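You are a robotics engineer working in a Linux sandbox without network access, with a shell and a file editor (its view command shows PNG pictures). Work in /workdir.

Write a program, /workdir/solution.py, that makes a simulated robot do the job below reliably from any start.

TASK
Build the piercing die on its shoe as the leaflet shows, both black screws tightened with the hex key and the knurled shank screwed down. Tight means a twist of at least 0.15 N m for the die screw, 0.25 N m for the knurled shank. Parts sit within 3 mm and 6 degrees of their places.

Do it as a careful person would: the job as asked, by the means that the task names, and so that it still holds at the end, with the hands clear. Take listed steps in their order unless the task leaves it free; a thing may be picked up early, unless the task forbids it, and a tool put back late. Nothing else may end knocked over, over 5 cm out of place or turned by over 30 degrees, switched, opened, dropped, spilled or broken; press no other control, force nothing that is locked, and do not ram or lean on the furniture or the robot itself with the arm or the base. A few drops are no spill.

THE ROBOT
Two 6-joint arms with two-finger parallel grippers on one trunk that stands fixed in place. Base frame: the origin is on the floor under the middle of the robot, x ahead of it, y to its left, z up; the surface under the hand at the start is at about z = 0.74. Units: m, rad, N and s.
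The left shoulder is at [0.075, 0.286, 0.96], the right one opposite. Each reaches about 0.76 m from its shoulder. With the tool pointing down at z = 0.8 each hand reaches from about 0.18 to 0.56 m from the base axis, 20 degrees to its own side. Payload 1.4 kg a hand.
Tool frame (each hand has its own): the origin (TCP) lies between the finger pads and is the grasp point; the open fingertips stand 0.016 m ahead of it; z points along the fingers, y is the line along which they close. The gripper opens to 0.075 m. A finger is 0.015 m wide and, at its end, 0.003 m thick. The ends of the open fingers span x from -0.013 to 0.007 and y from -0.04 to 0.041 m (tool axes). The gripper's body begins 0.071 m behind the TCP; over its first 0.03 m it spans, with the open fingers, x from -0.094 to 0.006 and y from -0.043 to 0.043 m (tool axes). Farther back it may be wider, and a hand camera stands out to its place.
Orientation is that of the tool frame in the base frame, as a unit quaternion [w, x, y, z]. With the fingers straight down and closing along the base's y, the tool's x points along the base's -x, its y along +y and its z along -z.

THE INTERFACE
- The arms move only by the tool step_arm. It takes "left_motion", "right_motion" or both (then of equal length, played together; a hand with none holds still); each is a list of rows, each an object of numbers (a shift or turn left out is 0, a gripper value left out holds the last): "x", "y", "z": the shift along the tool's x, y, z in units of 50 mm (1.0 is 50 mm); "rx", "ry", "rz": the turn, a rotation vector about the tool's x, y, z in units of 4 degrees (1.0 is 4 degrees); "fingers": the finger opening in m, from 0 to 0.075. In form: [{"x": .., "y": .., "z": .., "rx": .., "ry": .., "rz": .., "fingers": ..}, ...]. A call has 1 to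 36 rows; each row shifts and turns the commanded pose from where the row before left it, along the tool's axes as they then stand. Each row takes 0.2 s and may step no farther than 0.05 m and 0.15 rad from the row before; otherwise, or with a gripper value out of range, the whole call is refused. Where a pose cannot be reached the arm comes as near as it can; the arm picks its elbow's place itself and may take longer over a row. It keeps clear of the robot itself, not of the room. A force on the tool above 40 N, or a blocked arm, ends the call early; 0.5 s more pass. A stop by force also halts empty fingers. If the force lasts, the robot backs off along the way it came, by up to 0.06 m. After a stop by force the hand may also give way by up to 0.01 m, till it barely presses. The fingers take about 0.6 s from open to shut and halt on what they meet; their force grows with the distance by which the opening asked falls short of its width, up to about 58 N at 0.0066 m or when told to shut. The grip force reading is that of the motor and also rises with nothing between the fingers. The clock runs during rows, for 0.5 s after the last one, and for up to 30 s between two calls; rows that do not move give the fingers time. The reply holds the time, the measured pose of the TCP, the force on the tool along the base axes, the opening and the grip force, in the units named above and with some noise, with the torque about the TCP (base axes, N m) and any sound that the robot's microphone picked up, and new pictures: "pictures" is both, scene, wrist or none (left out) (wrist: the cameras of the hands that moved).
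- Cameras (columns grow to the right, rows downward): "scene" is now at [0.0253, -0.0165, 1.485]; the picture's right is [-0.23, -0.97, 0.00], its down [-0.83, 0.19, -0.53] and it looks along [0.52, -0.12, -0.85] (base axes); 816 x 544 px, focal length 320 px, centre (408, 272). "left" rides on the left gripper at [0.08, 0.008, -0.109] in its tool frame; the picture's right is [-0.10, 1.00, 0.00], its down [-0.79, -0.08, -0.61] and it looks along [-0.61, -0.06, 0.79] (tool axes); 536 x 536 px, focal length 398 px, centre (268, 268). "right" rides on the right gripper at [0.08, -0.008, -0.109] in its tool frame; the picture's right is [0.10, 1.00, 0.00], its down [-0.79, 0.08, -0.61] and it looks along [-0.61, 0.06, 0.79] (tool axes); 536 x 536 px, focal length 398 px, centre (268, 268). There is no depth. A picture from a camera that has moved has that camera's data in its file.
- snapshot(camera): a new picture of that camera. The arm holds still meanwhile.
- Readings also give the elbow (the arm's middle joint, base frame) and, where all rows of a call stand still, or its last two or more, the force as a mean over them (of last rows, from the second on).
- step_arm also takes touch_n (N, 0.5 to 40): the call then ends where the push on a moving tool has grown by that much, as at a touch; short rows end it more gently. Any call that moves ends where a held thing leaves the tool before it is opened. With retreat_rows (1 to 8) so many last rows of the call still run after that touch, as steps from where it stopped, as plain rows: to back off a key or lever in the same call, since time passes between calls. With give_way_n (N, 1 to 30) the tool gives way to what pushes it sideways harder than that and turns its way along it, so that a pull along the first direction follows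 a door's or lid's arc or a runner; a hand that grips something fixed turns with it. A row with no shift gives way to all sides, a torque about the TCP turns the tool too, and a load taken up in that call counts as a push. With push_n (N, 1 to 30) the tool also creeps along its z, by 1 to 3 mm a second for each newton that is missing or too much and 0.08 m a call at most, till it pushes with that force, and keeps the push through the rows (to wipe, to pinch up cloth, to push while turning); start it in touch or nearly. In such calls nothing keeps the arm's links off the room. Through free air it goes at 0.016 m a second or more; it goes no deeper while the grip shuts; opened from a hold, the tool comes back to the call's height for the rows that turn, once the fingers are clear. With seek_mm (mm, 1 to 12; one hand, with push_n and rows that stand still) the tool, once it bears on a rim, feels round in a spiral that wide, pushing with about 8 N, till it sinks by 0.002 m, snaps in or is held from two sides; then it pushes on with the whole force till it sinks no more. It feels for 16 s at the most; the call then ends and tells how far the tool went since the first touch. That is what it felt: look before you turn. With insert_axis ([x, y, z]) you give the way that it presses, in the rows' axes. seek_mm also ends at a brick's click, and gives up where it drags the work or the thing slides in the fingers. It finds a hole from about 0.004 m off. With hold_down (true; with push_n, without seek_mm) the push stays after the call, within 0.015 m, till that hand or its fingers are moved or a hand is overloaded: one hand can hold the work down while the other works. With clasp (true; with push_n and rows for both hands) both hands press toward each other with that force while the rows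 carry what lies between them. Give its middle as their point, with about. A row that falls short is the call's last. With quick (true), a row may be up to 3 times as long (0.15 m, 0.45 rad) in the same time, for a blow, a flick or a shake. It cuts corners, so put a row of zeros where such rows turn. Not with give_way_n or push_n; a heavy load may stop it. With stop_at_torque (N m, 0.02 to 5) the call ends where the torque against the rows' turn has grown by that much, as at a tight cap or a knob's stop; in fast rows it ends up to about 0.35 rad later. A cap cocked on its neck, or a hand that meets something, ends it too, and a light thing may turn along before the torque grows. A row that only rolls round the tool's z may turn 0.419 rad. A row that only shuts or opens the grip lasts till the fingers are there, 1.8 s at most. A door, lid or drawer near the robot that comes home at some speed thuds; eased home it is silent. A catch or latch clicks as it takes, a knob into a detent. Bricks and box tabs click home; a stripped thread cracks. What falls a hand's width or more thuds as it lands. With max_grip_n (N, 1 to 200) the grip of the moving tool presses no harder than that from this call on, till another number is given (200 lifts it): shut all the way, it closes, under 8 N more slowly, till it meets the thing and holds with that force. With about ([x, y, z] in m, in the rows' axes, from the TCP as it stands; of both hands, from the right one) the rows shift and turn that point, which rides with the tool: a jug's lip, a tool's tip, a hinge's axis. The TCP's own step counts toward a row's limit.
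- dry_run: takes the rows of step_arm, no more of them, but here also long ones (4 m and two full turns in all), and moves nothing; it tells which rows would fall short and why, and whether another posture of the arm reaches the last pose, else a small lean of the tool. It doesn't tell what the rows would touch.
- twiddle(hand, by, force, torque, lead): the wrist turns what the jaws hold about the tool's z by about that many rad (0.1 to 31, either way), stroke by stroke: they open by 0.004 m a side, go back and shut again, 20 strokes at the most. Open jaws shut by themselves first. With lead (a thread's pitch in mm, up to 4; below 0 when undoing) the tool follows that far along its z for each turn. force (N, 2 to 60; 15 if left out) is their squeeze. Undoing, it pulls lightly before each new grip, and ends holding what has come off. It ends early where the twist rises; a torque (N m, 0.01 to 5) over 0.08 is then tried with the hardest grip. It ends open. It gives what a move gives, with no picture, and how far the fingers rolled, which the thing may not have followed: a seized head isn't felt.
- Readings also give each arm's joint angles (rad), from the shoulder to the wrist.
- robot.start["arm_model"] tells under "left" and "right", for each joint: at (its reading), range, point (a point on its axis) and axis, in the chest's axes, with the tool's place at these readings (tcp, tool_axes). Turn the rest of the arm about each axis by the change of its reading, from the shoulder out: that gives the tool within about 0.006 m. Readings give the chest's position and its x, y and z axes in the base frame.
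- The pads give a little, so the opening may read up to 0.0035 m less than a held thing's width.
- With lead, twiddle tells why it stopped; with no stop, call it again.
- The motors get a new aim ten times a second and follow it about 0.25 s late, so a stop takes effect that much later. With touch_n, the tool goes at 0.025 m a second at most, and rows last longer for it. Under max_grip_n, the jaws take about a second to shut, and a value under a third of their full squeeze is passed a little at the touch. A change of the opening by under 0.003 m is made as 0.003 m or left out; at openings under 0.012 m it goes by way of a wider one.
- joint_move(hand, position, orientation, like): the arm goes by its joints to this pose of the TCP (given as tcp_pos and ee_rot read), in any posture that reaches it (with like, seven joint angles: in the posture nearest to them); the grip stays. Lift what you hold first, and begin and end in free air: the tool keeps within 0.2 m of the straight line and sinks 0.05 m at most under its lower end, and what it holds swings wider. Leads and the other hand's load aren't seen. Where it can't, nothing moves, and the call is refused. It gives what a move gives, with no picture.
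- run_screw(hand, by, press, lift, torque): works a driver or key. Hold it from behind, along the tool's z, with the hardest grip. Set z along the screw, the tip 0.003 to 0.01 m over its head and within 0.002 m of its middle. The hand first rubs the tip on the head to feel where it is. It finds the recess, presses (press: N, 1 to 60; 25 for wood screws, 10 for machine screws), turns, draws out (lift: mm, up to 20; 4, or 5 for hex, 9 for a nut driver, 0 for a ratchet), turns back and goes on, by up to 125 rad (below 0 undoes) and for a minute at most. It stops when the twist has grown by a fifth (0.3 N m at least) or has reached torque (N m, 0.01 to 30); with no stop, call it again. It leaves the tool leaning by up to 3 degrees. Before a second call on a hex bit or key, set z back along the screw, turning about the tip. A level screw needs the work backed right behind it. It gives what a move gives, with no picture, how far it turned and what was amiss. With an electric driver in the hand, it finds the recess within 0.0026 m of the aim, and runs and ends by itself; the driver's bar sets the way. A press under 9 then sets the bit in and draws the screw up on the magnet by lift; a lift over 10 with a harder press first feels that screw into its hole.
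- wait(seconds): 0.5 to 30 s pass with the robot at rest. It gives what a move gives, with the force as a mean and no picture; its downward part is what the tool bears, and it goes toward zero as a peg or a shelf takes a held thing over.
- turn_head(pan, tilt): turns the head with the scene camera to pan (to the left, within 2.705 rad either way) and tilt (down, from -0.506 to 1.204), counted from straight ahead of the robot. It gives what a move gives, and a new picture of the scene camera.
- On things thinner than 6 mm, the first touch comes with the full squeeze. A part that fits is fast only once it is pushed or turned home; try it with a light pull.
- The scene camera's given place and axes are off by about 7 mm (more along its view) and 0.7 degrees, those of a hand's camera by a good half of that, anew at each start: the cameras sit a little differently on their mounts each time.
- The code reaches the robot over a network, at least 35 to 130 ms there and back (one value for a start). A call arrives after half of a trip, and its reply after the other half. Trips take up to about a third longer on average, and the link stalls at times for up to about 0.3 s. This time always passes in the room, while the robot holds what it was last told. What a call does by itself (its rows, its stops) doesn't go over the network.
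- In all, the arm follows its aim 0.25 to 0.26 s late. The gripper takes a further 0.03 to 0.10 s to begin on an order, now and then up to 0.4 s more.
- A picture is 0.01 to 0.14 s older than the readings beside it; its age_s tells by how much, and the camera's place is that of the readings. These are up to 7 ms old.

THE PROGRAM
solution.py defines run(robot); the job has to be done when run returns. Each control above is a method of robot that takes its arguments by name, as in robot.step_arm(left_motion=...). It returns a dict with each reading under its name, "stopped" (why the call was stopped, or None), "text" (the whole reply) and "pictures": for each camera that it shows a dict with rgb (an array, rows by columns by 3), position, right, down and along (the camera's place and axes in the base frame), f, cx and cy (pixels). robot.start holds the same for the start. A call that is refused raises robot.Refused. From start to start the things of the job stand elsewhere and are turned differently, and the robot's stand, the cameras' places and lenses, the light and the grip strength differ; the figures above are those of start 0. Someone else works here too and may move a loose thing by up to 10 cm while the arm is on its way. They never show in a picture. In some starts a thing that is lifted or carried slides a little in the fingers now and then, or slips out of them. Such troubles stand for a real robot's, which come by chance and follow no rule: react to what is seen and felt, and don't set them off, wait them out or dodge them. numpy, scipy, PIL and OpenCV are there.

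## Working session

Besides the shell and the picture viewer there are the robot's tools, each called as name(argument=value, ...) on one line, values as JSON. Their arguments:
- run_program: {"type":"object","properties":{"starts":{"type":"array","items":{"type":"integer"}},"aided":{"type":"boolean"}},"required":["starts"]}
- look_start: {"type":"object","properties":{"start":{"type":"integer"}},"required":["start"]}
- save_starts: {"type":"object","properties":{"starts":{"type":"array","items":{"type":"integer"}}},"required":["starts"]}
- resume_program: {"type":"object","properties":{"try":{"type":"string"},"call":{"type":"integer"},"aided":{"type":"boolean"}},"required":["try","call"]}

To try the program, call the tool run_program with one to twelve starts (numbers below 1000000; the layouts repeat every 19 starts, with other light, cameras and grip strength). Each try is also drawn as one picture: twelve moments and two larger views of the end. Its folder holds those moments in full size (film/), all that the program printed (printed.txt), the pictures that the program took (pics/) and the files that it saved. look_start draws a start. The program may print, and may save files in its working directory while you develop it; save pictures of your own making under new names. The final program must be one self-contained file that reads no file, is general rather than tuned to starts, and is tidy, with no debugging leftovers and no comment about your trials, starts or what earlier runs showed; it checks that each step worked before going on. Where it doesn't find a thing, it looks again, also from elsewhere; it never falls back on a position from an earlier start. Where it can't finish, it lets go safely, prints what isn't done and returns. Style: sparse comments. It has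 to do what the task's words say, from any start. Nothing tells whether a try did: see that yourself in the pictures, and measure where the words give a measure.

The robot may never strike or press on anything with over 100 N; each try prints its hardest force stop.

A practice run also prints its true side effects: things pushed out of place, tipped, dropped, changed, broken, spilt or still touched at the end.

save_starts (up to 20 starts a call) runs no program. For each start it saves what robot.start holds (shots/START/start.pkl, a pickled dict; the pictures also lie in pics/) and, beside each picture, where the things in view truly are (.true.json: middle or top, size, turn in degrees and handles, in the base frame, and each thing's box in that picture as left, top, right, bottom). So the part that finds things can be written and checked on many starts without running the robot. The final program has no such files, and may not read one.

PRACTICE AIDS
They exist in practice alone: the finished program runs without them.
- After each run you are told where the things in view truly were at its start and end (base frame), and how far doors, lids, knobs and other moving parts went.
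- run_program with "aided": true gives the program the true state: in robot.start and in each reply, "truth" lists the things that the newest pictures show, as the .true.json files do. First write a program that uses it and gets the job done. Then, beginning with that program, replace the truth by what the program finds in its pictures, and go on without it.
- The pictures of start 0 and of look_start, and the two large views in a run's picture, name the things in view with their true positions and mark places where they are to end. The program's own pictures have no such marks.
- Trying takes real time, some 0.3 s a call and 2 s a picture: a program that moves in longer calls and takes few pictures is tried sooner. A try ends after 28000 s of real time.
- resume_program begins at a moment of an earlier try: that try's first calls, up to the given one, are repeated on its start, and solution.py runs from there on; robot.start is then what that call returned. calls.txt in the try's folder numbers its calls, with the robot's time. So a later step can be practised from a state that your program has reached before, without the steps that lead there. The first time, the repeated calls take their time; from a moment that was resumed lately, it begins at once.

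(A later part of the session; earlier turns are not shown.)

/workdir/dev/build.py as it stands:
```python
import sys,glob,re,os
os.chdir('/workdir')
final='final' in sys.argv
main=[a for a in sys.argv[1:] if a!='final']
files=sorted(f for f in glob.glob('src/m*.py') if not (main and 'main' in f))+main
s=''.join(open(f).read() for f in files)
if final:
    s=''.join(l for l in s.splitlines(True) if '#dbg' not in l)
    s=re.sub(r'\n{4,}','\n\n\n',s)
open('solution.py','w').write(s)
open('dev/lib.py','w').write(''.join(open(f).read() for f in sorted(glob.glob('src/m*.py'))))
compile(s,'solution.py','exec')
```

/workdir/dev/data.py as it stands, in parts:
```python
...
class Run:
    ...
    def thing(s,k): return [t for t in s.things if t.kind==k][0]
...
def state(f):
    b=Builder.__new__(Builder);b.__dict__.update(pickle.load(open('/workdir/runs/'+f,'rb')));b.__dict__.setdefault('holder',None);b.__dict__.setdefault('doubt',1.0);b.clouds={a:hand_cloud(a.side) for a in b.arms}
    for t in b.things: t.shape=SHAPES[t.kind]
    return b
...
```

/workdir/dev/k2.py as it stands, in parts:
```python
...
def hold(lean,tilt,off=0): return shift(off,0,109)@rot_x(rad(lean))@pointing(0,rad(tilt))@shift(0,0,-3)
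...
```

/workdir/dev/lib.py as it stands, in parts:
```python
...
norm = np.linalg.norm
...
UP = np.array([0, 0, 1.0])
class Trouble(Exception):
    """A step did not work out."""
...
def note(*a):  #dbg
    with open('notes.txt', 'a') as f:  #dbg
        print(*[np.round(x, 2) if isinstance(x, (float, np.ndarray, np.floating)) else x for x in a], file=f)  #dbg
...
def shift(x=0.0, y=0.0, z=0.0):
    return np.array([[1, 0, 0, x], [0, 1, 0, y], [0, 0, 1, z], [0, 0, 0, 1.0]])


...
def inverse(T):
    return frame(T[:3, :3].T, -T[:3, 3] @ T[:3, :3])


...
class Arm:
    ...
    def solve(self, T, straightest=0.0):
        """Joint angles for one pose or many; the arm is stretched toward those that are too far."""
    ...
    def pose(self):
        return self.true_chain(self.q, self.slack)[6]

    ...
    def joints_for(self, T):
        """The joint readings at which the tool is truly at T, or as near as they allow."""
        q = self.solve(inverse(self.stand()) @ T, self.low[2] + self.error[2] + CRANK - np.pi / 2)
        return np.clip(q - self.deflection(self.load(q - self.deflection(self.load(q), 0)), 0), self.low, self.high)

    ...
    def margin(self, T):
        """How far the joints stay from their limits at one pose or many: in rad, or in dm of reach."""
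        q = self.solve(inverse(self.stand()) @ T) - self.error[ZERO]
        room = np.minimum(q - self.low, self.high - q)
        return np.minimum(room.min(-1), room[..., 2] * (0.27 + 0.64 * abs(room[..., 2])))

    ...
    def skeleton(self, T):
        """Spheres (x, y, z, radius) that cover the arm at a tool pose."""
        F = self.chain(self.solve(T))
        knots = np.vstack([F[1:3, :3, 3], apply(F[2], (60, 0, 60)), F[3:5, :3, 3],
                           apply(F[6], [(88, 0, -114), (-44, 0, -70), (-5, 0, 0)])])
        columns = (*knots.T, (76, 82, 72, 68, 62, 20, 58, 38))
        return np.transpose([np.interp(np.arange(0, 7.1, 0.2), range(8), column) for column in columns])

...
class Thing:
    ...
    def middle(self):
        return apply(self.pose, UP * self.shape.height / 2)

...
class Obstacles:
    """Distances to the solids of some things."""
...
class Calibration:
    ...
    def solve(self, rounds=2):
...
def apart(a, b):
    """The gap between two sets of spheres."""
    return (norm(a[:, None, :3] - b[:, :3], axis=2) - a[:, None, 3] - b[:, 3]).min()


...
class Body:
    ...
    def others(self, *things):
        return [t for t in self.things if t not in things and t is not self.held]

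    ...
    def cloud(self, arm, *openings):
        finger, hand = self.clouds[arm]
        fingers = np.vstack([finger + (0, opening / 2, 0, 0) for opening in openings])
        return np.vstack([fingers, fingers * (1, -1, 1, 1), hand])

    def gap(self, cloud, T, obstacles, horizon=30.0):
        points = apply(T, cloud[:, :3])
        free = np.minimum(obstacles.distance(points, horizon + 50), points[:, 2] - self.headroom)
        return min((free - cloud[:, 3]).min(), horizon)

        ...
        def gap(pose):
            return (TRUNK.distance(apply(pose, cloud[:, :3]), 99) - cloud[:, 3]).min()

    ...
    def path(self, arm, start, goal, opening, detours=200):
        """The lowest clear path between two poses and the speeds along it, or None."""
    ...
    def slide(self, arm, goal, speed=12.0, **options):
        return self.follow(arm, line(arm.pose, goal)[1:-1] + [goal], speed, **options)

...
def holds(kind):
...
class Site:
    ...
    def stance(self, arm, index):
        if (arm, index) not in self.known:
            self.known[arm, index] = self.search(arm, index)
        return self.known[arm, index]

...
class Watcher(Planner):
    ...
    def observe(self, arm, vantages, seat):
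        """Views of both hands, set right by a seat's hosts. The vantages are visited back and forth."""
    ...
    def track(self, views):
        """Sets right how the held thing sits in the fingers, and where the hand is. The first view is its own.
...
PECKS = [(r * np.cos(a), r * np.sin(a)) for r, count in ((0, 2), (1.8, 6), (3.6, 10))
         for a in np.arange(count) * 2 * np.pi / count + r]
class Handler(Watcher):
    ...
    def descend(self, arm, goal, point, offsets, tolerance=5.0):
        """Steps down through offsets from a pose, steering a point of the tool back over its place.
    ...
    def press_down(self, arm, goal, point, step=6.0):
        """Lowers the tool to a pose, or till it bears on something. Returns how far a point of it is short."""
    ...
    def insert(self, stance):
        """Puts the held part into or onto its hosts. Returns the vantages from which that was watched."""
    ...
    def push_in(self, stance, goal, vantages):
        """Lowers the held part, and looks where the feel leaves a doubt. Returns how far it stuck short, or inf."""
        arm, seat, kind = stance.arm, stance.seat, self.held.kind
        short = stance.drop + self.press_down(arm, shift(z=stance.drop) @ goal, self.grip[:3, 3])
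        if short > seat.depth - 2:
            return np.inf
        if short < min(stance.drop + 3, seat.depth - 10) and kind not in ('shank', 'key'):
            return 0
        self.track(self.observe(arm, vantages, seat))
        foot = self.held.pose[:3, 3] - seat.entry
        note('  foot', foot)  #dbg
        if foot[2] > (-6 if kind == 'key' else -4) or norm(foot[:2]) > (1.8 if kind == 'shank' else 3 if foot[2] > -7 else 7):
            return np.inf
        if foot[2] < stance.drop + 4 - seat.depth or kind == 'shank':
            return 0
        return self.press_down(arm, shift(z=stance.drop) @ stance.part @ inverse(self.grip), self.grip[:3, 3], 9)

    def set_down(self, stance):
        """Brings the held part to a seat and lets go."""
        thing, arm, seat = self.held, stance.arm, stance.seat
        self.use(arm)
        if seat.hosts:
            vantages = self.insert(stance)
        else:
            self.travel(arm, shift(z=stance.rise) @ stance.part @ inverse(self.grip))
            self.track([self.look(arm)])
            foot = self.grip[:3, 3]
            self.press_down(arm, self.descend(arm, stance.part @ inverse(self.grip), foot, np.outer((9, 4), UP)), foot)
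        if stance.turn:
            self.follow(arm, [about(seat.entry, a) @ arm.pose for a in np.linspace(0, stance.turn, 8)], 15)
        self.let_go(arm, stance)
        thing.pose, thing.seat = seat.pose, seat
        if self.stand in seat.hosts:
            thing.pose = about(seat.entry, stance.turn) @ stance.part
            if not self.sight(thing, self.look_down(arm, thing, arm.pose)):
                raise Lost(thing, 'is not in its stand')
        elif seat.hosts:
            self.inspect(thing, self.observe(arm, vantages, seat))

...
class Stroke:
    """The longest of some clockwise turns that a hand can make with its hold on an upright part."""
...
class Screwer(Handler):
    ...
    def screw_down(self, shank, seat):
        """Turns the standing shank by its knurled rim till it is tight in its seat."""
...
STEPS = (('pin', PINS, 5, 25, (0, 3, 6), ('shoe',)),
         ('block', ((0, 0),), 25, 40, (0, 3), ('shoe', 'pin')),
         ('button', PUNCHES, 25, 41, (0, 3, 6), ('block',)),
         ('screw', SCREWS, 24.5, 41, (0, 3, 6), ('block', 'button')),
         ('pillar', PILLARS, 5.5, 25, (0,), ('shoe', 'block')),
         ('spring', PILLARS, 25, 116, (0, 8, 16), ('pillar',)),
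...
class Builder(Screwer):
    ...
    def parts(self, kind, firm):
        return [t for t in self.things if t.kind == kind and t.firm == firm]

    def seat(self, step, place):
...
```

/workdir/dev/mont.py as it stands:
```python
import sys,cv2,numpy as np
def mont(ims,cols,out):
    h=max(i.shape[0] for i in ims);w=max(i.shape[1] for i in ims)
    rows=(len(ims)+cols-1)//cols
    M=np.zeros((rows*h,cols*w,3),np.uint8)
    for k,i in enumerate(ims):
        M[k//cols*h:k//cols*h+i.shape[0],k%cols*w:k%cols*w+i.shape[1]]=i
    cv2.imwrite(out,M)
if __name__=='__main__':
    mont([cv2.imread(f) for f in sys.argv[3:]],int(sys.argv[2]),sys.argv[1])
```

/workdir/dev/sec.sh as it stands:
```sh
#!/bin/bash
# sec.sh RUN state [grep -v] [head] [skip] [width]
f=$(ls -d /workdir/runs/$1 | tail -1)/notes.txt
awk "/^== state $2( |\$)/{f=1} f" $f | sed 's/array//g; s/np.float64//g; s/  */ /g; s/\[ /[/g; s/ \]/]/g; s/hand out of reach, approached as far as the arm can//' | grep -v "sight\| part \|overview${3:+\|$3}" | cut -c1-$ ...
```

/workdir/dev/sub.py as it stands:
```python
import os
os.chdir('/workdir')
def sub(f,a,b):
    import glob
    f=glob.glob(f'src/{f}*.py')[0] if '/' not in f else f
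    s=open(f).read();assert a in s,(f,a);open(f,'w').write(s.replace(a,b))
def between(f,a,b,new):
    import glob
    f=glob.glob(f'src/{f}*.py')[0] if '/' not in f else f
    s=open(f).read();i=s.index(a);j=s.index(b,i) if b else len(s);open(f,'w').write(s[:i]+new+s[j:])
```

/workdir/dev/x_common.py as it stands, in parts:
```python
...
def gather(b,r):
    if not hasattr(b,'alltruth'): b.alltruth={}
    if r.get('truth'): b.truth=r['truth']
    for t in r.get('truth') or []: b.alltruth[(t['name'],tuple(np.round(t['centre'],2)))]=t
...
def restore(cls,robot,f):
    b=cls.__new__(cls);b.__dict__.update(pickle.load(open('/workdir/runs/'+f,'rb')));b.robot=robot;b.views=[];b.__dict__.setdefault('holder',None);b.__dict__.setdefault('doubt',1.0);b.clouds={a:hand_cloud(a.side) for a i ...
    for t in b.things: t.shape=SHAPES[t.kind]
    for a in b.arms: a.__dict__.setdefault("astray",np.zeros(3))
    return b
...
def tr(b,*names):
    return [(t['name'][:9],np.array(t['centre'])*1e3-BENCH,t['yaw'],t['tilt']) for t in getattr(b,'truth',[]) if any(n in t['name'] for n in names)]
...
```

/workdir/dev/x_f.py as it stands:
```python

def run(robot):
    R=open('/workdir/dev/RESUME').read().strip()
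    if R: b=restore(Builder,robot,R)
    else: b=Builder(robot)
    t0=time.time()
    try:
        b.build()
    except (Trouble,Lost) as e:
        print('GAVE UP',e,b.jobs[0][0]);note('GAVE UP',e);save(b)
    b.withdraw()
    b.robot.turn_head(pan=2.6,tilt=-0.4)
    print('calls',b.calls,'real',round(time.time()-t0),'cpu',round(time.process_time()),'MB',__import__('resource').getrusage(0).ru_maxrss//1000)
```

```bash
cd /workdir; for d in runs/05[013]_start* runs/049* runs/047*; do awk -v n=$(basename $d) '/^== state.*fit a plate/{f=1} /^== state.*fit a bush/{f=0} f && /plate plan/{t=$3" "$7} f && /  down/{dn=$0} f && /inspect plate/{print n, t, dn, $3,$4,$5,$6,$7,$8,$9}' $d/notes.txt | sed 's/  */ /g; s/\[ /[/g' | cut -c1-150; done
```

```text
050_start12 right 16 down -3.35 -1 [-2.35 0.38] F [6.7 3.9 -0.5] -2.8 0.83 347 [-1.18 -0.02 0.35] 0.21 [0.83,
050_start13 right 40 down -2.45 -1 [-1.45 -4.04] F [-0.2 -0.4 -0.6] -4.0 0.74 349 [1.21 -0.43 0.49] -0.39
050_start14 right 8 down -0.34 -1 [-2.4 1.03] F [-4. -2.5 -1.4] -2.4 0.77 360 [-2.9 -0.31 0.33] -0.12 [0.77,
050_start15 right 24 down -0.85 -1 [-2.54 -1.01] F [2.5 1.9 -0.1] -4.0 0.8 364 [1. 0.5 0.46] 0.33 [0.8,
050_start16 left -8 down -0.48 -1 [0.22 -2.14] F [-0.5 1. 0.3] -2.3 0.79 363 [1.71 0.1 0.44] 0.12 [0.79,
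050_start9 right 24 down -0.35 -1 [-1.85 -2.48] F [-0.1 -0.2 -1.2] -1.8 0.8 355 [0.8 0.51 0.48] -0.06 [0.8,
051_start1 right 8 down -0.69 -1 [-0.86 -0.54] F [1.5 0.8 0.7] -0.9 0.85 350 [0.13 -0.74 0.68] -0.31
051_start10 right -8 down -1.6 -1 [-0.26 -2.96] F [-1.2 -0.7 -0.5] -2.8 0.82 370 [0.44 1.39 0.63] 0.23 [0.82,
051_start12 right 16 down -1.8 -1 [-1.63 -0.66] F [3.6 1.8 -0.1] -1.5 0.84 358 [-0.03 0.82 0.69] -0.13 [0.84,
051_start13 right 40 down -2.75 -1 [-0.68 -2.52] F [2.7 1.4 -0.7] -2.9 0.82 350 [2. 2.42 0.76] -0.15 [0.82,
051_start13 left -16 down -1.92 -1 [-1.96 2.68] F [-3.3 0. -0.5] -4.1 0.76 381 [-0.12 -0.17 0.64] -0.11 [0.76,
051_start14 right 8 down -0.71 -1 [-0.68 -0.47] F [-1.3 0.1 -0.1] -2.1 0.8 357 [0.09 -0.45 0.32] -0.1
051_start18 right 8 down -1.11 -1 [-1.85 0.12] F [-3.3 -0.7 0. ] -1.4 0.83 354 [0.6 -1.08 0.61] 0.19
053_start0 right -8 down -1.04 -1 [-1.89 -2.98] F [0.2 0.1 -1. ] -2.8 0.84 391 [-0.28 1. 0.88] -0.17 [0.84,
053_start11 right 8 down -0.11 -1 [-1.45 0.57] F [-3.6 -0.8 0.7] -2.1 0.8 353 [-2.44 1.1 0.4 ] 0.22
053_start12 right 32 down -0.7 -1 [-1.46 -2.4 ] F [0.7 0.7 -0.3] -3.4 0.83 345 [1.63 0.73 0.82] -0.24 [0.83,
053_start2 right 8 down -0.54 -1 [-0.47 -0.28] F [-1.5 -1.4 -0.4] -1.3 0.78 363 [2.57 -0.28 0.56] -0.04
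053_start6 right 24 down -1.39 -1 [-0.82 -0.36] F [0. -0.1 0.5] -2.1 0.78 355 [-0.08 1.47 0.45] -0.08 [0.78,
053_start8 right 24 down -1.35 -1 [-1.26 -3.14] F [2.2 0.6 -1.2] -3.6 0.85 359 [0.49 0.65 0.58] -0.27 [0.85,
049_start2 right 8 down -1.68 -1 [-1.16 -0.34] F [-3. -4.4 -1.7] -3.3 0.81 357 [0.84 1.18 0.41] 0.02 [0.81,
049_start5 right 8 down -0.48 -1 [-1.85 1.14] F [1.1 -0.2 0.2] -2.0 0.81 356 [0.36 1.59 0.44] 0.22 [0.81,
049_start6 right 16 down -2.53 -1 [-2.44 -1.44] F [5.3 2.6 1.3] -1.5 0.79 354 [-0.02 -0.33 0.45] -0.04 [0.79,
047_start3 right 8 down 0.25 -1 [-0.21 1.16] F [-0.9 -1. 0.6] 0.77 354 [-2.43 0.21 0.31] -0.46 [0.77,
047_start4 right 8 down 0.49 -1 [-1.55 1.88] F [-0.1 0.8 0.1] 0.81 359 [0.88 0.38 0.3 ] -0.16
```

```bash
cd /workdir; export OMP_NUM_THREADS=1 OPENBLAS_NUM_THREADS=1; PYTHONPATH=dev python - <<'E'
from sub import *
between('m8_',"        if foot[2] < stance.drop + 4 - seat.depth or kind == 'shank':","    def set_down(",'''        short = foot[2] + seat.depth - stance.drop
        if short < 4 or kind == 'shank':
            return 0
        for i, (x, y) in enumerate(PECKS[1:8 if foot[2] < -12 else 2]):
            goal = shift(2 * x, 2 * y, stance.drop) @ stance.part @ inverse(self.grip)
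            if i:
                self.slide(arm, shift(z=foot[2] + seat.depth - stance.drop + 6) @ goal, 4)
            if (short := self.press_down(arm, goal, self.grip[:3, 3], 7 if i else 9)) < 4.5:
                break
        return short

    def centre(self, stance, vantages):
        """Shifts the held part, which has play in its seat, till it rests in the middle."""
        for _ in range(3):
            self.track(self.observe(stance.arm, vantages, stance.seat))
            note('  centre', (self.held.pose - stance.part)[:3, 3])  #dbg
            if norm((self.held.pose - stance.part)[:2, 3]) < 1.1:
                return
            self.land(stance, 0.8)

    def land(self, stance, tolerance=5.0):
        arm, foot = stance.arm, self.grip[:3, 3]
        goal = self.descend(arm, stance.part @ inverse(self.grip), foot, np.outer((9, 6, 4), UP), tolerance)
        self.press_down(arm, goal, foot)

''')
sub('m8_',"""            vantages = self.insert(stance)
""","""            vantages = self.insert(stance)
            if thing.kind == 'plate':
                self.centre(stance, vantages)
""")
sub('m8_',"""            foot = self.grip[:3, 3]
            self.press_down(arm, self.descend(arm, stance.part @ inverse(self.grip), foot, np.outer((9, 4), UP)), foot)
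""","""            self.land(stance)
""")
E
python dev/build.py dev/x_common.py dev/x_f.py; dev/sec.sh 053_start12 1504 "host\|settle\|wide\|miss" 120 1 175
```

```text
== state 1504 fit a bush
bush plan right 16.66 2.01 tilt -32 [9.43 0. 33.43] drop 3 [669.98 -504.3 13.5] to [503.72 -21.82 75.]
 spot bush q 2.23 0.92 share 0.48 138 [10.5 -3.5 0.] [0.6 -0.11 -1.52 0.07]
TROUBLE the bush lies otherwise than it seemed
bush plan right 8.42 2.73 tilt 52 [-7.74 0. 31.95] drop 6 [681.38 -507.97 12.74] to [503.72 -21.82 75.]
 STOP right stopped in row 15 (right hand): the force on the tool passed its limit at 40 N (the readings are from after the stop); the commanded pose is now the measured one [
 spot bush q 2.33 0.93 share 0.58 81 [-10.5 3. 0.] [0.56 -0.45 0.19 -0.01]
 lag right [-3.93 2.5 -2.91] [-1.77 2.83 -0.47] None
 aside [4. 4. 4. 4.]
 STOP right stopped in row 1 (right hand): the force on the tool passed its limit at 40 N (the readings are from after the stop); the commanded pose is now the measured one []
 STOP right stopped in row 3 (right hand): the force on the tool passed its limit at 40 N (the readings are from after the stop); the commanded pose is now the measured one []
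 STOP right stopped in row 2 (right hand): the force on the tool passed its limit at 40 N (the readings are from after the stop); the commanded pose is now the measured one []
 STOP right stopped in row 2 (right hand): the force on the tool passed its limit at 40 N (the readings are from after the stop); the commanded pose is now the measured one []
 STOP right stopped in row 2 (right hand): the force on the tool passed its limit at 40 N (the readings are from after the stop); the commanded pose is now the measured one []
 STOP right stopped in row 3 (right hand): the force on the tool passed its limit at 40 N (the readings are from after the stop); the commanded pose is now the measured one []
 STOP right stopped in row 3 (right hand): the force on the tool passed its limit at 40 N (the readings are from after the stop); the commanded pose is now the measured one []
 STOP right stopped in row 1 (right hand): the force on the tool passed its limit at 40 N (the readings are from after the stop); the commanded pose is now the measured one []
 STOP right stopped in row 1 (right hand): the force on the tool passed its limit at 40 N (the readings are from after the stop); the commanded pose is now the measured one []
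 grip 0.0 30.0 [-5.55 1.01 -5.85 0.3 0.46 -0.43]
LOST the bush did not come between the fingers
sweep 57 11 5 0
bush plan right 10.91 2.26 tilt -32 [9.43 0. 31.43] drop 6 [669.88 -521.18 13.5] to [503.72 -21.82 75.]
 spot bush q 2.18 0.94 share 0.66 132 [5.5 1. 0.] [0.24 -0.42 -1.33 -0.13]
 aside [0. 0. 0. 1.]
 grip 11.6 30.0 [2.33 4.83 -0.59 -1.11 1.06 -0.48]
LOST the bush did not come between the fingers
sweep 56 10 4 0
bush plan right 12.66 0.69 tilt 96 [-13.24 0. 23.62] drop 0 [676.86 -529.58 14.02] to [339.43 -149.43 11.91]
 spot bush q 2.35 1.0 share 0.64 58 [-0. 1.5 0.] [0.04 0.39 -0.08 0.59]
 aside [0. 0. 1. 2.]
 grip 28.8 30.0 [-2.01 2.01 1.23 -0.51 -0.76 0.16]
 skew -0.6 [0.19 0.26 0.3 0.3]
TROUBLE the bush sits askew in the fingers
 lay down [369.09 37. 25.84] 0.3
 track 1 0.32 118 [0.54 0.51 -0.2] slip [-0.46 -0.22 0.09 0.04 -1.12 -0.09] arm [0. 0. 0.] [0.76 0.41 0.38]
 down 1.53 -1 [-0.24 0.94] F [-2.9 -2. 3.6] 1.8
bush plan left 0.51 3.67 tilt 72 [-10. 0. 28.83] drop 6 [358.13 42.32 14.02] to [503.72 -21.82 75.]
 spot bush q 2.57 1.0 share 0.69 114 [-0.5 5. 0.] [0.01 -0.29 -0.3 -0.34]
 grip 26.8 30.0 [0.81 0.8 1.1 -0.15 -0.08 0.12]
 lag left [3.98 -0.35 -1.49] [4.07 -0.35 -1.46] None
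 vantages 100 [(314, -164, 18), (252, -84, 11)] barred 1
 lag right [0.6 -6.55 -1.6] [2.48 -5.04 0.23] None
 track 3 0.59 153 [-0.87 1.24 1.45] slip [-0.62 -0.52 -0.24 0.06 -0.97 -0.23] arm [-0.71 1.96 0.76] [0.47 0.29 0.26]
 down 8.06 2.55 [1.78 -0.3] F [-4.2 3.6 5.6] 0.5
 track 3 0.77 96 [0.18 0.57 -0.12] slip [0.69 0.12 -0.55 0.02 0.59 -0.07] arm [-0.17 2.06 0.94] [1.75 1.74 1.76]
 foot [3.55 -1.43 -24.62]
 down 9.76 1.38 [3.71 -2.17] F [-6.1 3.1 7.3] 3
 PECK 0.0 0.0 9.76
 lag right [-0.68 -2.54 -0.27] [-0.6 -6.56 -0.58] None
 track 3 0.56 163 [3.4 -0.73 -0.99] slip [-0.78 0.17 1.25 -0.02 -0.64 0.03] arm [2.44 2.01 -0.23] [0.39 0.27 0.37]
 down -2.91 -1 [-1.27 2.94] F [0.1 0.2 1.2] -0.2
 inspect bush 0.67 205 [-0.14 0.1 0.05] -0.26 [0.67, 0.36, 0.39, 0.24, 0.18, 0.2] (([0.28, 20.82, 1.5]), -22.0, 0)
== state 1737 fit a punch
punch plan right 0.43 1.49 tilt -8 [3.02 0. 53.68] drop 4 [347.76 -49.08 23.5] to [502.86 -91.55 56.]
 spot punch q 1.82 1.0 share 0.83 86 [0. 1.5 0.] [-0.54 0.26 0.24 -0.11]
 grip 12.4 14.0 [0.82 0.1 -0.63 0.08 0.15 -0.04]
 vantages 100 [(361, 92, 20)] barred 0
 track 2 0.71 77 [-0.6 0.85 0.58] slip [-0.53 -0.06 -0.49 0.26 -0.43 0.04] arm [-0.17 -0.03 0.17] [1.9 1.85 1.89]
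 down 0.07 -1 [-2.85 0.89] F [-1.9 1.2 2.9] 0.1
 inspect punch 0.65 69 [0.08 -0.09 1.26] -0.03 [0.65, 0.65, 0.63, 0.25, 0.13, 0.21] (([4.14, 19.55, 0.5]), -27.0, 0)
== state 1771 fit a punch
punch plan left 0.91 2.62 tilt 32 [-4.56 0. 51.12] drop 8 [631.05 208.77 23.5] to [503.83 -66.57 56.]
 spot punch q 2.15 1.0 share 0.89 105 [0. 2. 0.] [0.6 -0.37 -0.65 0.19]
 grip 12.6 14.0 [1.01 0.86 1.21 0.29 0.07 0.03]
 vantages 100 [(332, -145, 15)] barred 0
 track 2 0.9 94 [2.23 -1.91 2.01] slip [-0.82 -0.63 1.39 0.4 -0.17 -0.25] arm [1.89 -0.1 2.77] [0.37 0.34 0.36]
 down 0.02 -1 [-2.05 -0.27] F [1.2 -1.5 1.1] 1.3
 inspect punch 0.78 91 [-0.29 -0.27 1.07] 0.07 [0.78, 0.69, 0.24, 0.31, 0.19, 0.14] (([3.17, -4.43, 0.5]), -28.0, 0)
== state 1807 fit a shank
shank plan right 1.85 0.73 tilt -136 [6.56 0. 12.05] drop 0 [602.9 -73.61 19.06] to [360. -319.96 28.79]
 spot shank q 2.2 1.0 share 0.77 165 [5. 0.5 0.] [-0.04 -0.39 -0.89 -0.73]
 grip 42.8 44.0 [1.51 2.17 -1.54 -0.25 -0.07 -0.26]
 lag right [-1.52 3.39 -0.] [-4. 0.61 0.8] None
 track 1 0.87 168 [0.24 0.4 -2.53] slip [-0.96 0.2 2.69 0.12 -0.98 -0.1] arm [0. 0. -0.] [0.51 0.08 0.13]
 down -2.72 -1 [-0.39 -3.98] F [0.1 -0.8 1.6] -1.0
shank plan right 0.99 2.54 tilt 72 [-7.61 0. 47.47] drop 0 [360. -290. 19.06] to [503.34 -79.06 92.5]
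 spot shank q 1.94 1.0 share 0.75 166 [-2. 5. 0.] [-0.77 -0.03 -0.69 -0.65]
 grip 19.2 20.0 [-0.93 0.42 0.26 0.01 0.35 -0.25]
 lag right [4.77 -2.02 -0.39] [4.87 -2.15 -0.44] None
 vantages 100 [(306, 80, 16), (465, 152, 21)] barred 1
 track 3 0.81 270 [3.64 -2.04 2.55] slip [-1.63 0.21 1.68 -0.07 -0.15 0.16] arm [1.37 -1.75 1.58] [0.7 0.29 0.3]
 down -4.63 -1 [-2.97 -1.17] F [-2.2 -2.3 0.9] -1.5
 track 3 0.81 238 [-1.86 -0.65 -0.98] slip [-0.44 0.03 0.86 -0.03 0.33 0.05] arm [-0.9 -2.33 0.53] [0.62 0.3 0.3]
 foot [-0.78 -0.01 -10.85]
 inspect shank 0.74 306 [-0.16 -0.1 0.29] -0.38 [0.74, 0.4, 0.44, 0.39] 
== state 1875 screw the shank down
stroke right 168 5.05 (1.5, 0, 11) tilt 16.0
 lag right [-2.05 -48.66 -11.67] [2.4 -51.59 -3.33] None
 grip 42.2 [8.73 3.82 2.82] 
 wound 167.87 Tz 0.02 [] F [5.7 2.1 8.] off [9.46 -5.81 4.28]
 lag right [2.85 -3.61 -1.6] [2.29 -3.55 -1.74] None
 grip 43.0 [7.73 1.96 0.99] 
 wound 167.49 Tz 0.04 [] F [-4.2 -3.5 0.8] off [6.64 -3.04 2.24]
 lag right [1.54 -3.59 -1.9] [1.68 -3.53 -1.74] None
 grip 43.2 [7.41 2.32 2.29] 
 wound 167.49 Tz 0.03 [] F [-4.4 -3. 0.7] off [7.91 -2.98 2.76]
 grip 42.8 [6.97 1.99 1.51] 
 wound 167.52 Tz 0.08 [] F [-3.5 -3. 0.1] off [7.7 -3.66 2.41]
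 grip 42.8 [6.44 2.35 1.82] 
 wound 167.63 Tz 0.05 [] F [8.1 3.8 7.5] off [7.02 -3.25 3.43]
 grip 42.8 [5.86 2.2 1.89] 
 wound 167.51 Tz 0.13 [] F [6.7 3.2 6.3] off [6.73 -2.85 2.72]
 grip 42.8 [6.35 1.64 1.19] 
 wound 167.54 Tz 0.04 [] F [5.4 2.8 5.8] off [6.67 -3.59 2.86]
 grip 42.8 [5.43 2.39 -0.95] 
 wound 167.76 Tz 0.09 [] F [-5.3 -4.9 -0.1] off [6.27 -4.7 0.47]
 grip 42.8 [4.77 2.04 1.35] 
 wound 167.28 Tz 0.07 [] F [-4. -3.7 2.5] off [5.98 -4.63 2.28]
 grip 43.0 [4.54 2.42 1.] 
 STOP right stopped in row 8 (right hand): the torque grew by the amount asked; the commanded pose is now the measured one [] [-6.8 -4. -2.6] 43.0
 wound 48.42 Tz 0.56 [0.42, 0.47, 0.5, 0.53, 0.56] F [9.7 1.8 3.3] off [16.67 -0.05 3.03]
 NO vantages
 inspect shank 0.23 163 [0.06 -0.08 0.35] -0.11 [0.23, 0.25, 0.22, 0.2, 0.12] 
DOUBT
sweep 6 4 0 0
 inspect shank 0.21 469 [-0.03 -0.06 0.19] 0.08 [0.21, 0.19, 0.2, 0.18, 0.17] 
DOUBT
LOST the shank is not in its place
sweep 114 12 22 20
sweep 273 26 37 17
```

```bash
cd /workdir; sed -n 1872,1890p runs/053_start12/calls.txt | cut -c1-260; ls runs/053_start12/pics | awk -F_ '$1>=1868 && $1<=1990' | grep png | head -20; ls runs/053_start12/pics | tail -5; ls runs/053_start12/film
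```

```text
1872 2579.5 s step_arm
1873 2580.3 s joint_move
1874 2581.1 s step_arm
1875 2581.2 s snapshot
1876 2585.7 s step_arm
1877 2592.5 s step_arm
1878 2593.3 s joint_move
1879 2595.7 s step_arm
1880 2597.2 s step_arm
1881 2604.7 s step_arm
1882 2605.5 s step_arm
1883 2606.3 s step_arm
1884 2611.3 s step_arm
1885 2612.1 s joint_move
1886 2612.9 s step_arm
1887 2614.4 s step_arm
1888 2621.8 s step_arm
1889 2622.6 s step_arm
1890 2623.6 s step_arm
1877_left.png
1879_right.png
1885_right.png
1896_right.png
1905_right.png
1916_right.png
1920_left.png
1923_left.png
1930_right.png
1932_left.png
1936_left.png
1941_right.png
1943_left.png
1947_left.png
993_right.png
995_left.json
995_left.png
998_left.json
998_left.png
00_0s.png
01_73s.png
02_165s.png
03_344s.png
04_658s.png
05_900s.png
06_1107s.png
07_1517s.png
08_2095s.png
09_2586s.png
10_3025s.png
11_3334s.png
```

```bash
cd /workdir/dev; export OMP_NUM_THREADS=1; cat > e7.py <<'E'
from data import *
import lib
lib.note=lambda *a:print(*a)
b=state('053_start12/state1875.pkl');shank=b.parts('shank',True)[0];seat=b.seat(STEPS[-1],(0,0));seat.pose=shift(z=-5.2)@seat.pose
strokes = [Stroke(b, shank, shift(z=3) @ seat.pose, arm, hold, 58, range(168, 40, -18)) for arm, hold in product(b.arms, holds('shank')) if hold.width == 44 and hold.pinch[2] in (8, 11) and hold.pose[2, 2] < -0.3]
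stroke = min(strokes, key=lambda s: s.cost + s.hold.cost + 3 * s.hold.pose[2, 2]);arm=stroke.arm
tool=shift(z=-3) @ stroke.start @ stroke.hold.pose;goal=shift(z=55)@tool
print(arm.pose[:3,3],goal[:3,3],arm.q,arm.width,b.arms[0].q,b.arms[0].pose[:3,3])
P,sp=b.path(arm,arm.pose,goal,58);ob=Obstacles(b.others());cl=b.cloud(arm,58)
for T,s in zip(P,sp): print(T[:3,3].round(),np.degrees(arm.joints_for(T)).round(),round(arm.margin(T),2),round(b.gap(cl,T,ob,99)),round(apart(arm.skeleton(T),b.arms[0].skeleton(b.arms[0].pose))))
E
python e7.py; cat ../src/m1_arm.py | sed -n 20,152p
```

```text
[494.09 -76.   180.52] [504.08 -80.47 174.29] [ 0.77  0.41  1.98 -0.3  -0.92 -0.56] 34.2 [-0.94 -0.51  2.31  0.58  0.29  0.6 ] [238.12  69.97 259.98]
[494. -76. 192.] [ 44.  22. 112. -15. -53. -32.] 0.62 31 56
[494. -76. 204.] [ 44.  21. 111. -12. -53. -32.] 0.62 41 57
[494. -76. 216.] [ 44.  20. 110. -10. -53. -32.] 0.62 51 59
[494. -76. 228.] [ 44.  19. 108.  -7. -53. -32.] 0.62 62 60
[494. -76. 239.] [ 44.  18. 107.  -5. -53. -32.] 0.62 74 62
[494. -76. 251.] [ 44.  17. 105.  -2. -53. -32.] 0.62 85 63
[494. -76. 263.] [ 44.  16. 103.   0. -53. -32.] 0.62 97 65
[494. -76. 275.] [ 44.  16. 101.   3. -53. -32.] 0.62 99 67
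[494. -76. 286.] [ 44.  15.  99.   5. -53. -32.] 0.62 99 70
[494. -76. 298.] [ 44.  15.  97.   8. -53. -32.] 0.62 99 73
[494. -76. 310.] [ 44.  14.  95.  10. -53. -32.] 0.62 99 76
[494. -76. 308.] [ 44.  15.  94.  12. -52. -30.] 0.64 99 78
[494. -76. 305.] [ 44.  15.  93.  13. -50. -27.] 0.66 99 79
[494. -77. 303.] [ 43.  16.  92.  15. -49. -25.] 0.68 99 81
[494. -77. 300.] [ 43.  16.  91.  16. -48. -23.] 0.7 99 82
[494. -77. 298.] [ 43.  17.  90.  18. -47. -21.] 0.72 99 84
[494. -77. 295.] [ 43.  17.  89.  19. -46. -19.] 0.74 99 85
[494. -77. 293.] [ 43.  18.  88.  21. -44. -17.] 0.77 99 87
[494. -77. 290.] [ 42.  19.  87.  22. -43. -15.] 0.79 99 88
[494. -78. 288.] [ 42.  19.  86.  24. -42. -13.] 0.81 99 90
[494. -78. 285.] [ 42.  20.  85.  25. -41. -10.] 0.83 99 92
[494. -78. 283.] [ 42.  20.  84.  26. -39.  -8.] 0.85 99 93
[494. -78. 280.] [ 42.  21.  83.  28. -38.  -6.] 0.87 98 95
[494. -78. 278.] [ 41.  22.  82.  29. -37.  -4.] 0.89 95 96
[494. -78. 275.] [ 41.  22.  81.  31. -36.  -2.] 0.88 91 98
[494. -79. 273.] [ 41.  23.  80.  32. -34.   0.] 0.85 88 99
[494. -79. 271.] [ 41.  24.  79.  33. -33.   2.] 0.83 85 101
[494. -79. 268.] [ 41.  24.  78.  35. -32.   4.] 0.8 83 103
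[494. -79. 266.] [ 40.  25.  77.  36. -31.   6.] 0.77 80 104
[494. -79. 263.] [ 40.  26.  76.  37. -29.   9.] 0.75 77 106
[494. -79. 261.] [ 40.  27.  75.  39. -28.  11.] 0.72 74 108
[494. -79. 258.] [ 40.  27.  74.  40. -27.  13.] 0.7 72 110
[494. -79. 256.] [ 40.  28.  73.  41. -26.  15.] 0.68 70 111
[494. -79. 253.] [ 39.  29.  72.  43. -24.  17.] 0.65 67 113
[495. -79. 251.] [ 39.  29.  71.  44. -23.  19.] 0.63 65 115
[495. -80. 248.] [ 39.  30.  70.  45. -22.  21.] 0.6 63 117
[495. -80. 246.] [ 39.  31.  69.  46. -21.  24.] 0.58 61 119
[495. -80. 243.] [ 38.  32.  68.  48. -19.  26.] 0.56 59 122
[495. -80. 241.] [ 38.  32.  67.  49. -18.  28.] 0.54 57 124
[495. -80. 238.] [ 38.  33.  66.  50. -17.  30.] 0.51 55 126
[496. -80. 236.] [ 38.  34.  65.  52. -15.  32.] 0.49 54 128
[496. -80. 234.] [ 37.  35.  64.  53. -14.  34.] 0.47 52 130
[496. -80. 231.] [ 37.  36.  62.  54. -13.  37.] 0.45 50 133
[496. -80. 229.] [ 37.  36.  61.  55. -11.  39.] 0.43 49 135
[497. -80. 226.] [ 36.  37.  60.  57. -10.  41.] 0.41 47 138
[497. -80. 224.] [36. 38. 59. 58. -9. 43.] 0.39 46 139
[497. -80. 221.] [36. 39. 58. 59. -7. 45.] 0.36 44 140
[497. -80. 219.] [35. 40. 57. 61. -6. 48.] 0.34 43 141
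[498. -80. 216.] [35. 41. 55. 62. -5. 50.] 0.32 41 143
[498. -80. 214.] [35. 42. 54. 63. -3. 52.] 0.3 40 144
[498. -80. 211.] [34. 42. 53. 65. -2. 54.] 0.28 38 146
[499. -80. 209.] [34. 43. 52. 66. -1. 57.] 0.26 37 147
[499. -80. 206.] [34. 44. 50. 68.  1. 59.] 0.24 35 148
[499. -80. 204.] [33. 45. 49. 69.  2. 61.] 0.22 34 149
[500. -80. 201.] [33. 46. 47. 70.  3. 63.] 0.2 32 150
[500. -80. 199.] [33. 47. 46. 72.  5. 66.] 0.18 31 151
[500. -80. 196.] [32. 49. 44. 73.  6. 68.] 0.16 29 151
[501. -80. 194.] [32. 50. 42. 75.  7. 70.] 0.14 28 150
[501. -80. 192.] [31. 51. 40. 77.  9. 73.] 0.12 26 150
[501. -80. 189.] [31. 52. 38. 78. 10. 75.] 0.1 25 149
[502. -80. 187.] [30. 54. 36. 80. 11. 77.] 0.08 24 149
[502. -80. 184.] [30. 55. 34. 82. 13. 80.] 0.06 22 149
[503. -80. 182.] [30. 57. 31. 84. 14. 82.] 0.04 21 149
[503. -80. 179.] [29. 59. 28. 86. 15. 84.] 0.02 20 148
[504. -80. 174.] [29. 61. 26. 88. 16. 87.] -0.0 19 148
[506. -80. 171.] [28. 61. 26. 88. 18. 89.] -0.0 17 150
[506. -80. 171.] [28. 61. 26. 88. 18. 89.] -0.0 17 150

    def __init__(self, name, start):
        self.name = name
        self.side = 1 if name == 'left' else -1
        self.base = np.array([60, 300.0 * self.side, 220])
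        swing = sorted((2.583 * self.side, -3.019 * self.side))
        self.low = np.array([swing[0], -1.536, 0.45, -1.536, -1.536, -2.059])
        self.high = np.array([swing[1], 2.059, 2.95, 1.536, 1.536, 2.059])
        self.error = ERROR_MEAN.copy()
        self.slack, self.astray = 0.0, np.zeros(3)
        self.q = self.wood = None
        self.read(start)
        self.command = self.reading
        self.opening = self.width
        self.mount = inverse(self.reading) @ camera_frame(start['pictures'][name])

    def read(self, reply):
        w, x, y, z = reply[self.name + '_ee_rot']
        self.reading = frame(Rotation.from_quat([x, y, z, w]).as_matrix(),
                             1000 * np.array(reply[self.name + '_tcp_pos']) - BENCH)
        self.force = np.array(reply[self.name + '_contact_force'])
        self.torque = np.array(reply[self.name + '_ft_torque'])
        self.width = 1000 * reply[self.name + '_gripper_width']
        q = self.solve(self.reading)
        if self.q is not None:
            self.slack = np.clip(self.slack - (q[0] - self.q[0]) / ERROR_MEAN[LASH], -1, 1)
        self.q = q

    def chain(self, q):
        """Frames of the six joints and of the tool."""
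        frames = [shift(*self.base) @ rot_z(q[0])]
        for step in (shift(20) @ rot_y(q[1]), shift(z=UPPER) @ rot_y(q[2] - np.pi / 2),
                     shift(245, 0, 60) @ rot_y(q[3] - np.pi / 2), shift(z=-74) @ rot_x(q[4]),
                     rot_z(q[5]), DOWN @ shift(*WRIST)):
            frames.append(frames[-1] @ step)
        return np.array(frames)

    def solve(self, T, straightest=0.0):
        """Joint angles for one pose or many; the arm is stretched toward those that are too far."""
        x, y, z = np.moveaxis(T[..., :3, 3] - T[..., :3, :3] @ WRIST - self.base, -1, 0)
        swing = np.arctan2(y, x)
        R = np.moveaxis(T[..., :3, :3] * (-1, 1, -1), (-2, -1), (0, 1))
        out, across = np.cos(swing) * R[0] + np.sin(swing) * R[1], np.cos(swing) * R[1] - np.sin(swing) * R[0]
        pitch = np.arctan2(out[2], R[2, 2])
        r, z = np.hypot(x, y) - 20 + 74 * np.sin(pitch), z + 74 * np.cos(pitch)
        bend = np.arccos(np.clip((r * r + z * z - UPPER ** 2 - FORE ** 2) / (2 * UPPER * FORE), -1, np.cos(straightest)))
        shoulder = np.arctan2(r, z) - np.arctan2(FORE * np.sin(bend), UPPER + FORE * np.cos(bend))
        elbow = bend - CRANK + np.pi / 2
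        return np.stack([swing, shoulder, elbow, pitch - shoulder - elbow + np.pi,
                         np.arcsin(np.clip(-across[2], -1, 1)), np.arctan2(across[0], across[1])], -1)

    def load(self, q):
        """Gravity's torque on each joint in N m."""
        F = self.chain(q)
        p = F[:, :3, 3]
        centres = np.array([p[0], (p[1] + p[2]) / 2, (p[2] + p[3]) / 2, p[4], p[4], p[5] - 46 * F[5, :3, 2]])
        mass = np.cumsum(LINK_MASS[::-1])[::-1]
        lever = np.cumsum((centres * LINK_MASS[:, None])[::-1], 0)[::-1] - mass[:, None] * p[:6]
        axes = F[range(6), :3, JOINT_AXES]
        return 0.0098 * (lever[:, 0] * axes[:, 1] - lever[:, 1] * axes[:, 0])

    def deflection(self, load, slack):
        d = self.error[ZERO].copy()
        d[1:5] += self.error[SAG] * load[1:5]
        d[0] += self.error[LASH] * slack
        return d

    def stand(self):
        return shift(*self.base + self.astray) @ twist(self.error[MOUNT]) @ shift(*-self.base)

    def true_chain(self, q, slack):
        return self.stand() @ self.chain(q + self.deflection(self.load(q), slack))

    @property
    def pose(self):
        return self.true_chain(self.q, self.slack)[6]

    @property
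    def eye(self):
        """The camera's pose in the tool frame."""
        return self.mount @ twist(self.error[CAMERA])

    def joints_for(self, T):
        """The joint readings at which the tool is truly at T, or as near as they allow."""
        q = self.solve(inverse(self.stand()) @ T, self.low[2] + self.error[2] + CRANK - np.pi / 2)
        return np.clip(q - self.deflection(self.load(q - self.deflection(self.load(q), 0)), 0), self.low, self.high)

    def nearest(self, T):
        return T if self.margin(T) >= 0 else self.true_chain(self.joints_for(T), 0)[6]

    def margin(self, T):
        """How far the joints stay from their limits at one pose or many: in rad, or in dm of reach."""
        q = self.solve(inverse(self.stand()) @ T) - self.error[ZERO]
        room = np.minimum(q - self.low, self.high - q)
        return np.minimum(room.min(-1), room[..., 2] * (0.27 + 0.64 * abs(room[..., 2])))

    def camera_jacobian(self, q, slack):
        """The camera's pose, and its motion in its own frame for a change of each error."""
        F = self.true_chain(q, slack)
        camera = F[6] @ self.eye
        back = inverse(camera)
        joints = np.array([adjoint(back @ F[i])[:, 3 + JOINT_AXES[i]] for i in range(6)]).T
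        return camera, np.c_[joints, joints[:, 1:5] * self.load(q)[1:5], joints[:, 0] * slack,
                             adjoint(back @ shift(*self.base)), np.eye(6)]

    def skeleton(self, T):
        """Spheres (x, y, z, radius) that cover the arm at a tool pose."""
        F = self.chain(self.solve(T))
        knots = np.vstack([F[1:3, :3, 3], apply(F[2], (60, 0, 60)), F[3:5, :3, 3],
                           apply(F[6], [(88, 0, -114), (-44, 0, -70), (-5, 0, 0)])])
        columns = (*knots.T, (76, 82, 72, 68, 62, 20, 58, 38))
        return np.transpose([np.interp(np.arange(0, 7.1, 0.2), range(8), column) for column in columns])

    def around(self, swing, radius, z, tilt=0.0, roll=0.0):
        """Tool pose in cylinder coordinates about the shoulder; angles in degrees."""
        return (flat(*self.base[:2], rad(swing)) @ shift(radius, 0, z) @ rot_y(-rad(tilt))
                @ rot_z(rad(roll)) @ DOWN)

    def arc(self, A, B):
        """Poses from A to B that swing about the shoulder and turn each wrist joint evenly."""
        ends = []
        for T in (A, B):
            q = self.solve(T)
            local = apply(rot_z(-q[0]), T[:3, 3] - self.base)
            ends.append(np.r_[local, q[0], q[1] + q[2] + q[3] - np.pi, q[4], q[5]])
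        change = ends[1] - ends[0]
        count = int(max(norm(change[:3]) + 500 * abs(change[3]), 300 * abs(change[3:]).sum()) / 25) + 1
        path = []
        for t in np.arange(1, count + 1) / count:
            x, y, z, swing, pitch, lean, roll = ends[0] + t * change
            path.append(shift(*self.base) @ rot_z(swing) @ shift(x, y, z) @ rot_y(pitch) @ rot_x(lean)
                        @ rot_z(roll) @ DOWN)
        return path
```

View /workdir/runs/053_start12/film.png

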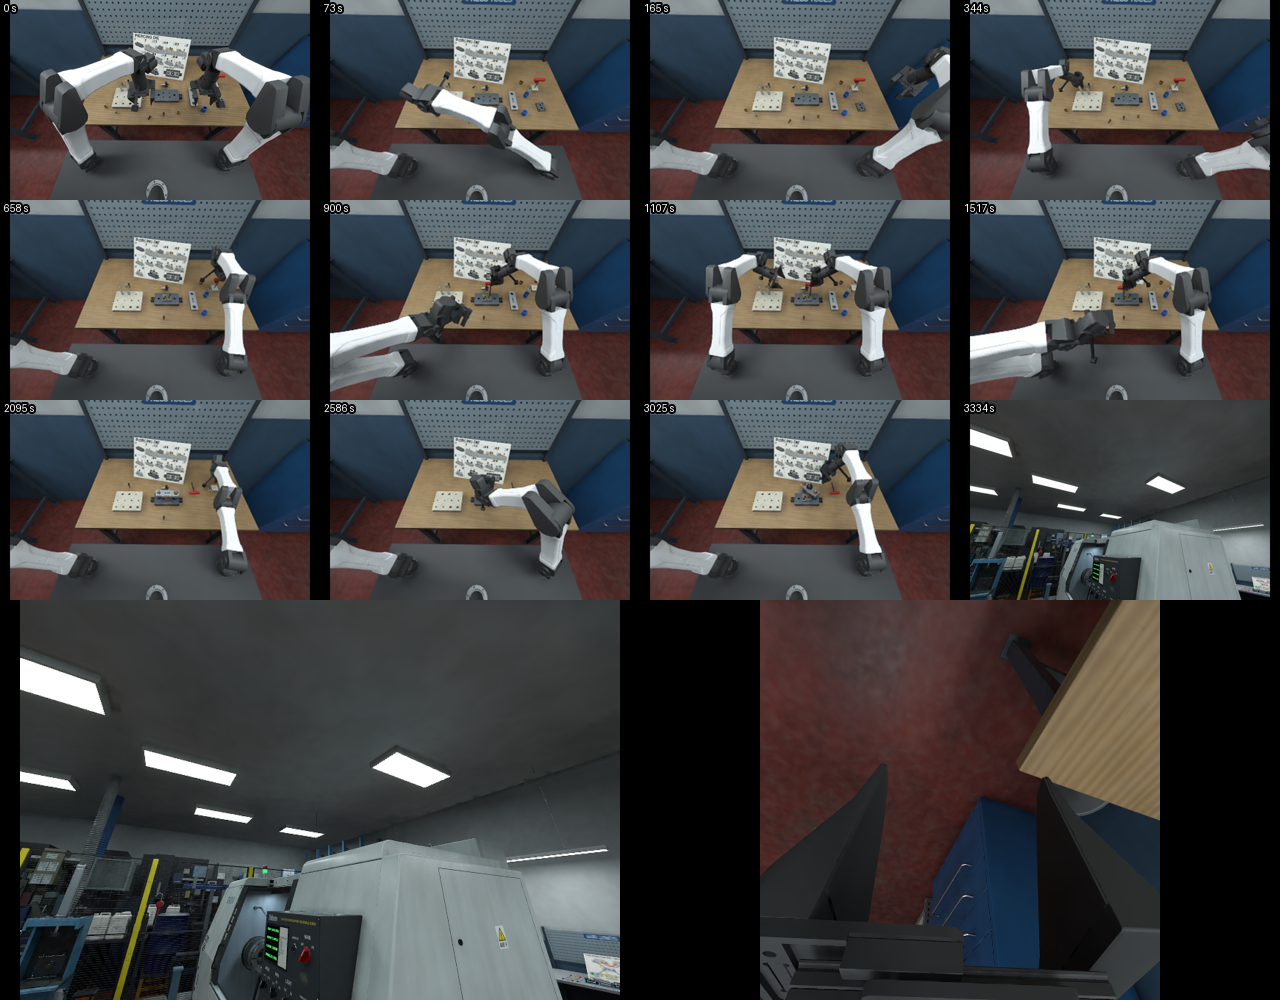

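```bash
cd /workdir; cat > dev/x_h.py <<'E'


def run(robot):
    b=restore(Builder,robot,'053_start12/state1875.pkl')
    take=b.take
    def logged(r):
        take(r);a=b.arms[1]
        note(b.calls,'q',np.degrees(a.q).round(1),'cmd',np.degrees(a.solve(a.command)).round(1),'lag',(a.reading-a.command)[:3,3],'F',a.force,a.torque,a.width)
        return r
    b.take=logged
    send=b.send
    def slow(arm,commands,fingers=None,**o):
        if arm.name=='left': return send(arm,commands,fingers,**o)
        for i in range(0,len(commands),4):
            if send(arm,commands[i:i+4],fingers,**o): return True
        r=robot.snapshot(camera='scene');r=robot.snapshot(camera='right');gather(b,r);note(b.tr('plate','pillar','shank','leaf'))
        if b.calls>1905: raise Trouble('enough')
        return False
    b.send=slow
    shank=b.parts('shank',True)[0];seat=b.seat(STEPS[-1],(0,0));seat.pose=shift(z=-5.2)@seat.pose
    try: b.screw_down(shank,seat)
    except Trouble as e: print(e)
    b.robot.turn_head(pan=2.6,tilt=-0.4)
E
python dev/build.py dev/x_common.py dev/x_h.py
```

```text
(no output)
```

resume_program(try="053_start12", call=1875, aided=true)

```text
start 12: the program ran to its end; ended at 2618 s after 26 calls; force stops 15, the hardest at 119 N; side effects: die shank is still touched; picture: runs/054_start12/film.png
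truly, at the start (base frame, m): guide pillar middle [0.543, 0.27, 0.801], turned -90.0 degrees; dowel pin middle [0.369, 0.284, 0.757], turned 172.0 degrees; die button middle [0.412, 0.364, 0.752], turned 144.0 degrees; guide bush middle [0.677, -0.346, 0.753], turned 128.0 degrees; punch middle [0.627, 0.233, 0.764], turned -68.0 degrees; guide pillar middle [0.543, 0.22, 0.801], turned -90.0 degrees; dowel pin middle [0.614, 0.283, 0.757], turned 108.0 degrees; die button middle [0.371, -0.137, 0.752], turned 150.0 degrees; die spring middle [0.392, -0.313, 0.765], turned -86.0 degrees; punch middle [0.352, -0.037, 0.764], turned -54.0 degrees; die block middle [0.453, -0.449, 0.748], turned 5.0 degrees; punch plate middle [0.502, -0.255, 0.749], turned 0.0 degrees; die screw middle [0.336, 0.058, 0.745], turned 155.0 degrees; die screw middle [0.633, 0.038, 0.745], turned -33.0 degrees; knurled shank middle [0.61, -0.05, 0.759], turned 85.0 degrees; red hex key middle [0.618, -0.44, 0.805], turned -90.0 degrees
truly, at the end (base frame, m): guide pillar middle [0.509, -0.001, 0.8], turned -124.0 degrees; die button middle [0.508, -0.047, 0.778], turned 7.0 degrees; die spring middle [0.509, -0.118, 0.79], turned 106.0 degrees; guide bush middle [0.509, -0.117, 0.829], turned -173.0 degrees; punch middle [0.51, -0.046, 0.82], turned -103.0 degrees; die button middle [0.508, -0.072, 0.778], turned -90.0 degrees; die spring middle [0.509, -0.001, 0.79], turned -151.0 degrees; guide bush middle [0.509, -0.001, 0.829], turned -22.0 degrees; punch middle [0.509, -0.071, 0.82], turned -34.0 degrees; die block middle [0.508, -0.06, 0.773], turned 90.0 degrees; punch plate middle [0.51, -0.059, 0.824], turned 90.0 degrees; die screw middle [0.49, -0.037, 0.774], turned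 143.0 degrees; knurled shank middle [0.51, -0.059, 0.864], turned 78.0 degrees; leaflet middle [0.798, -0.009, 0.873], turned -101.0 degrees; red hex key middle [0.625, -0.275, 0.749], turned 94.0 degrees
the right arm is blocked
```

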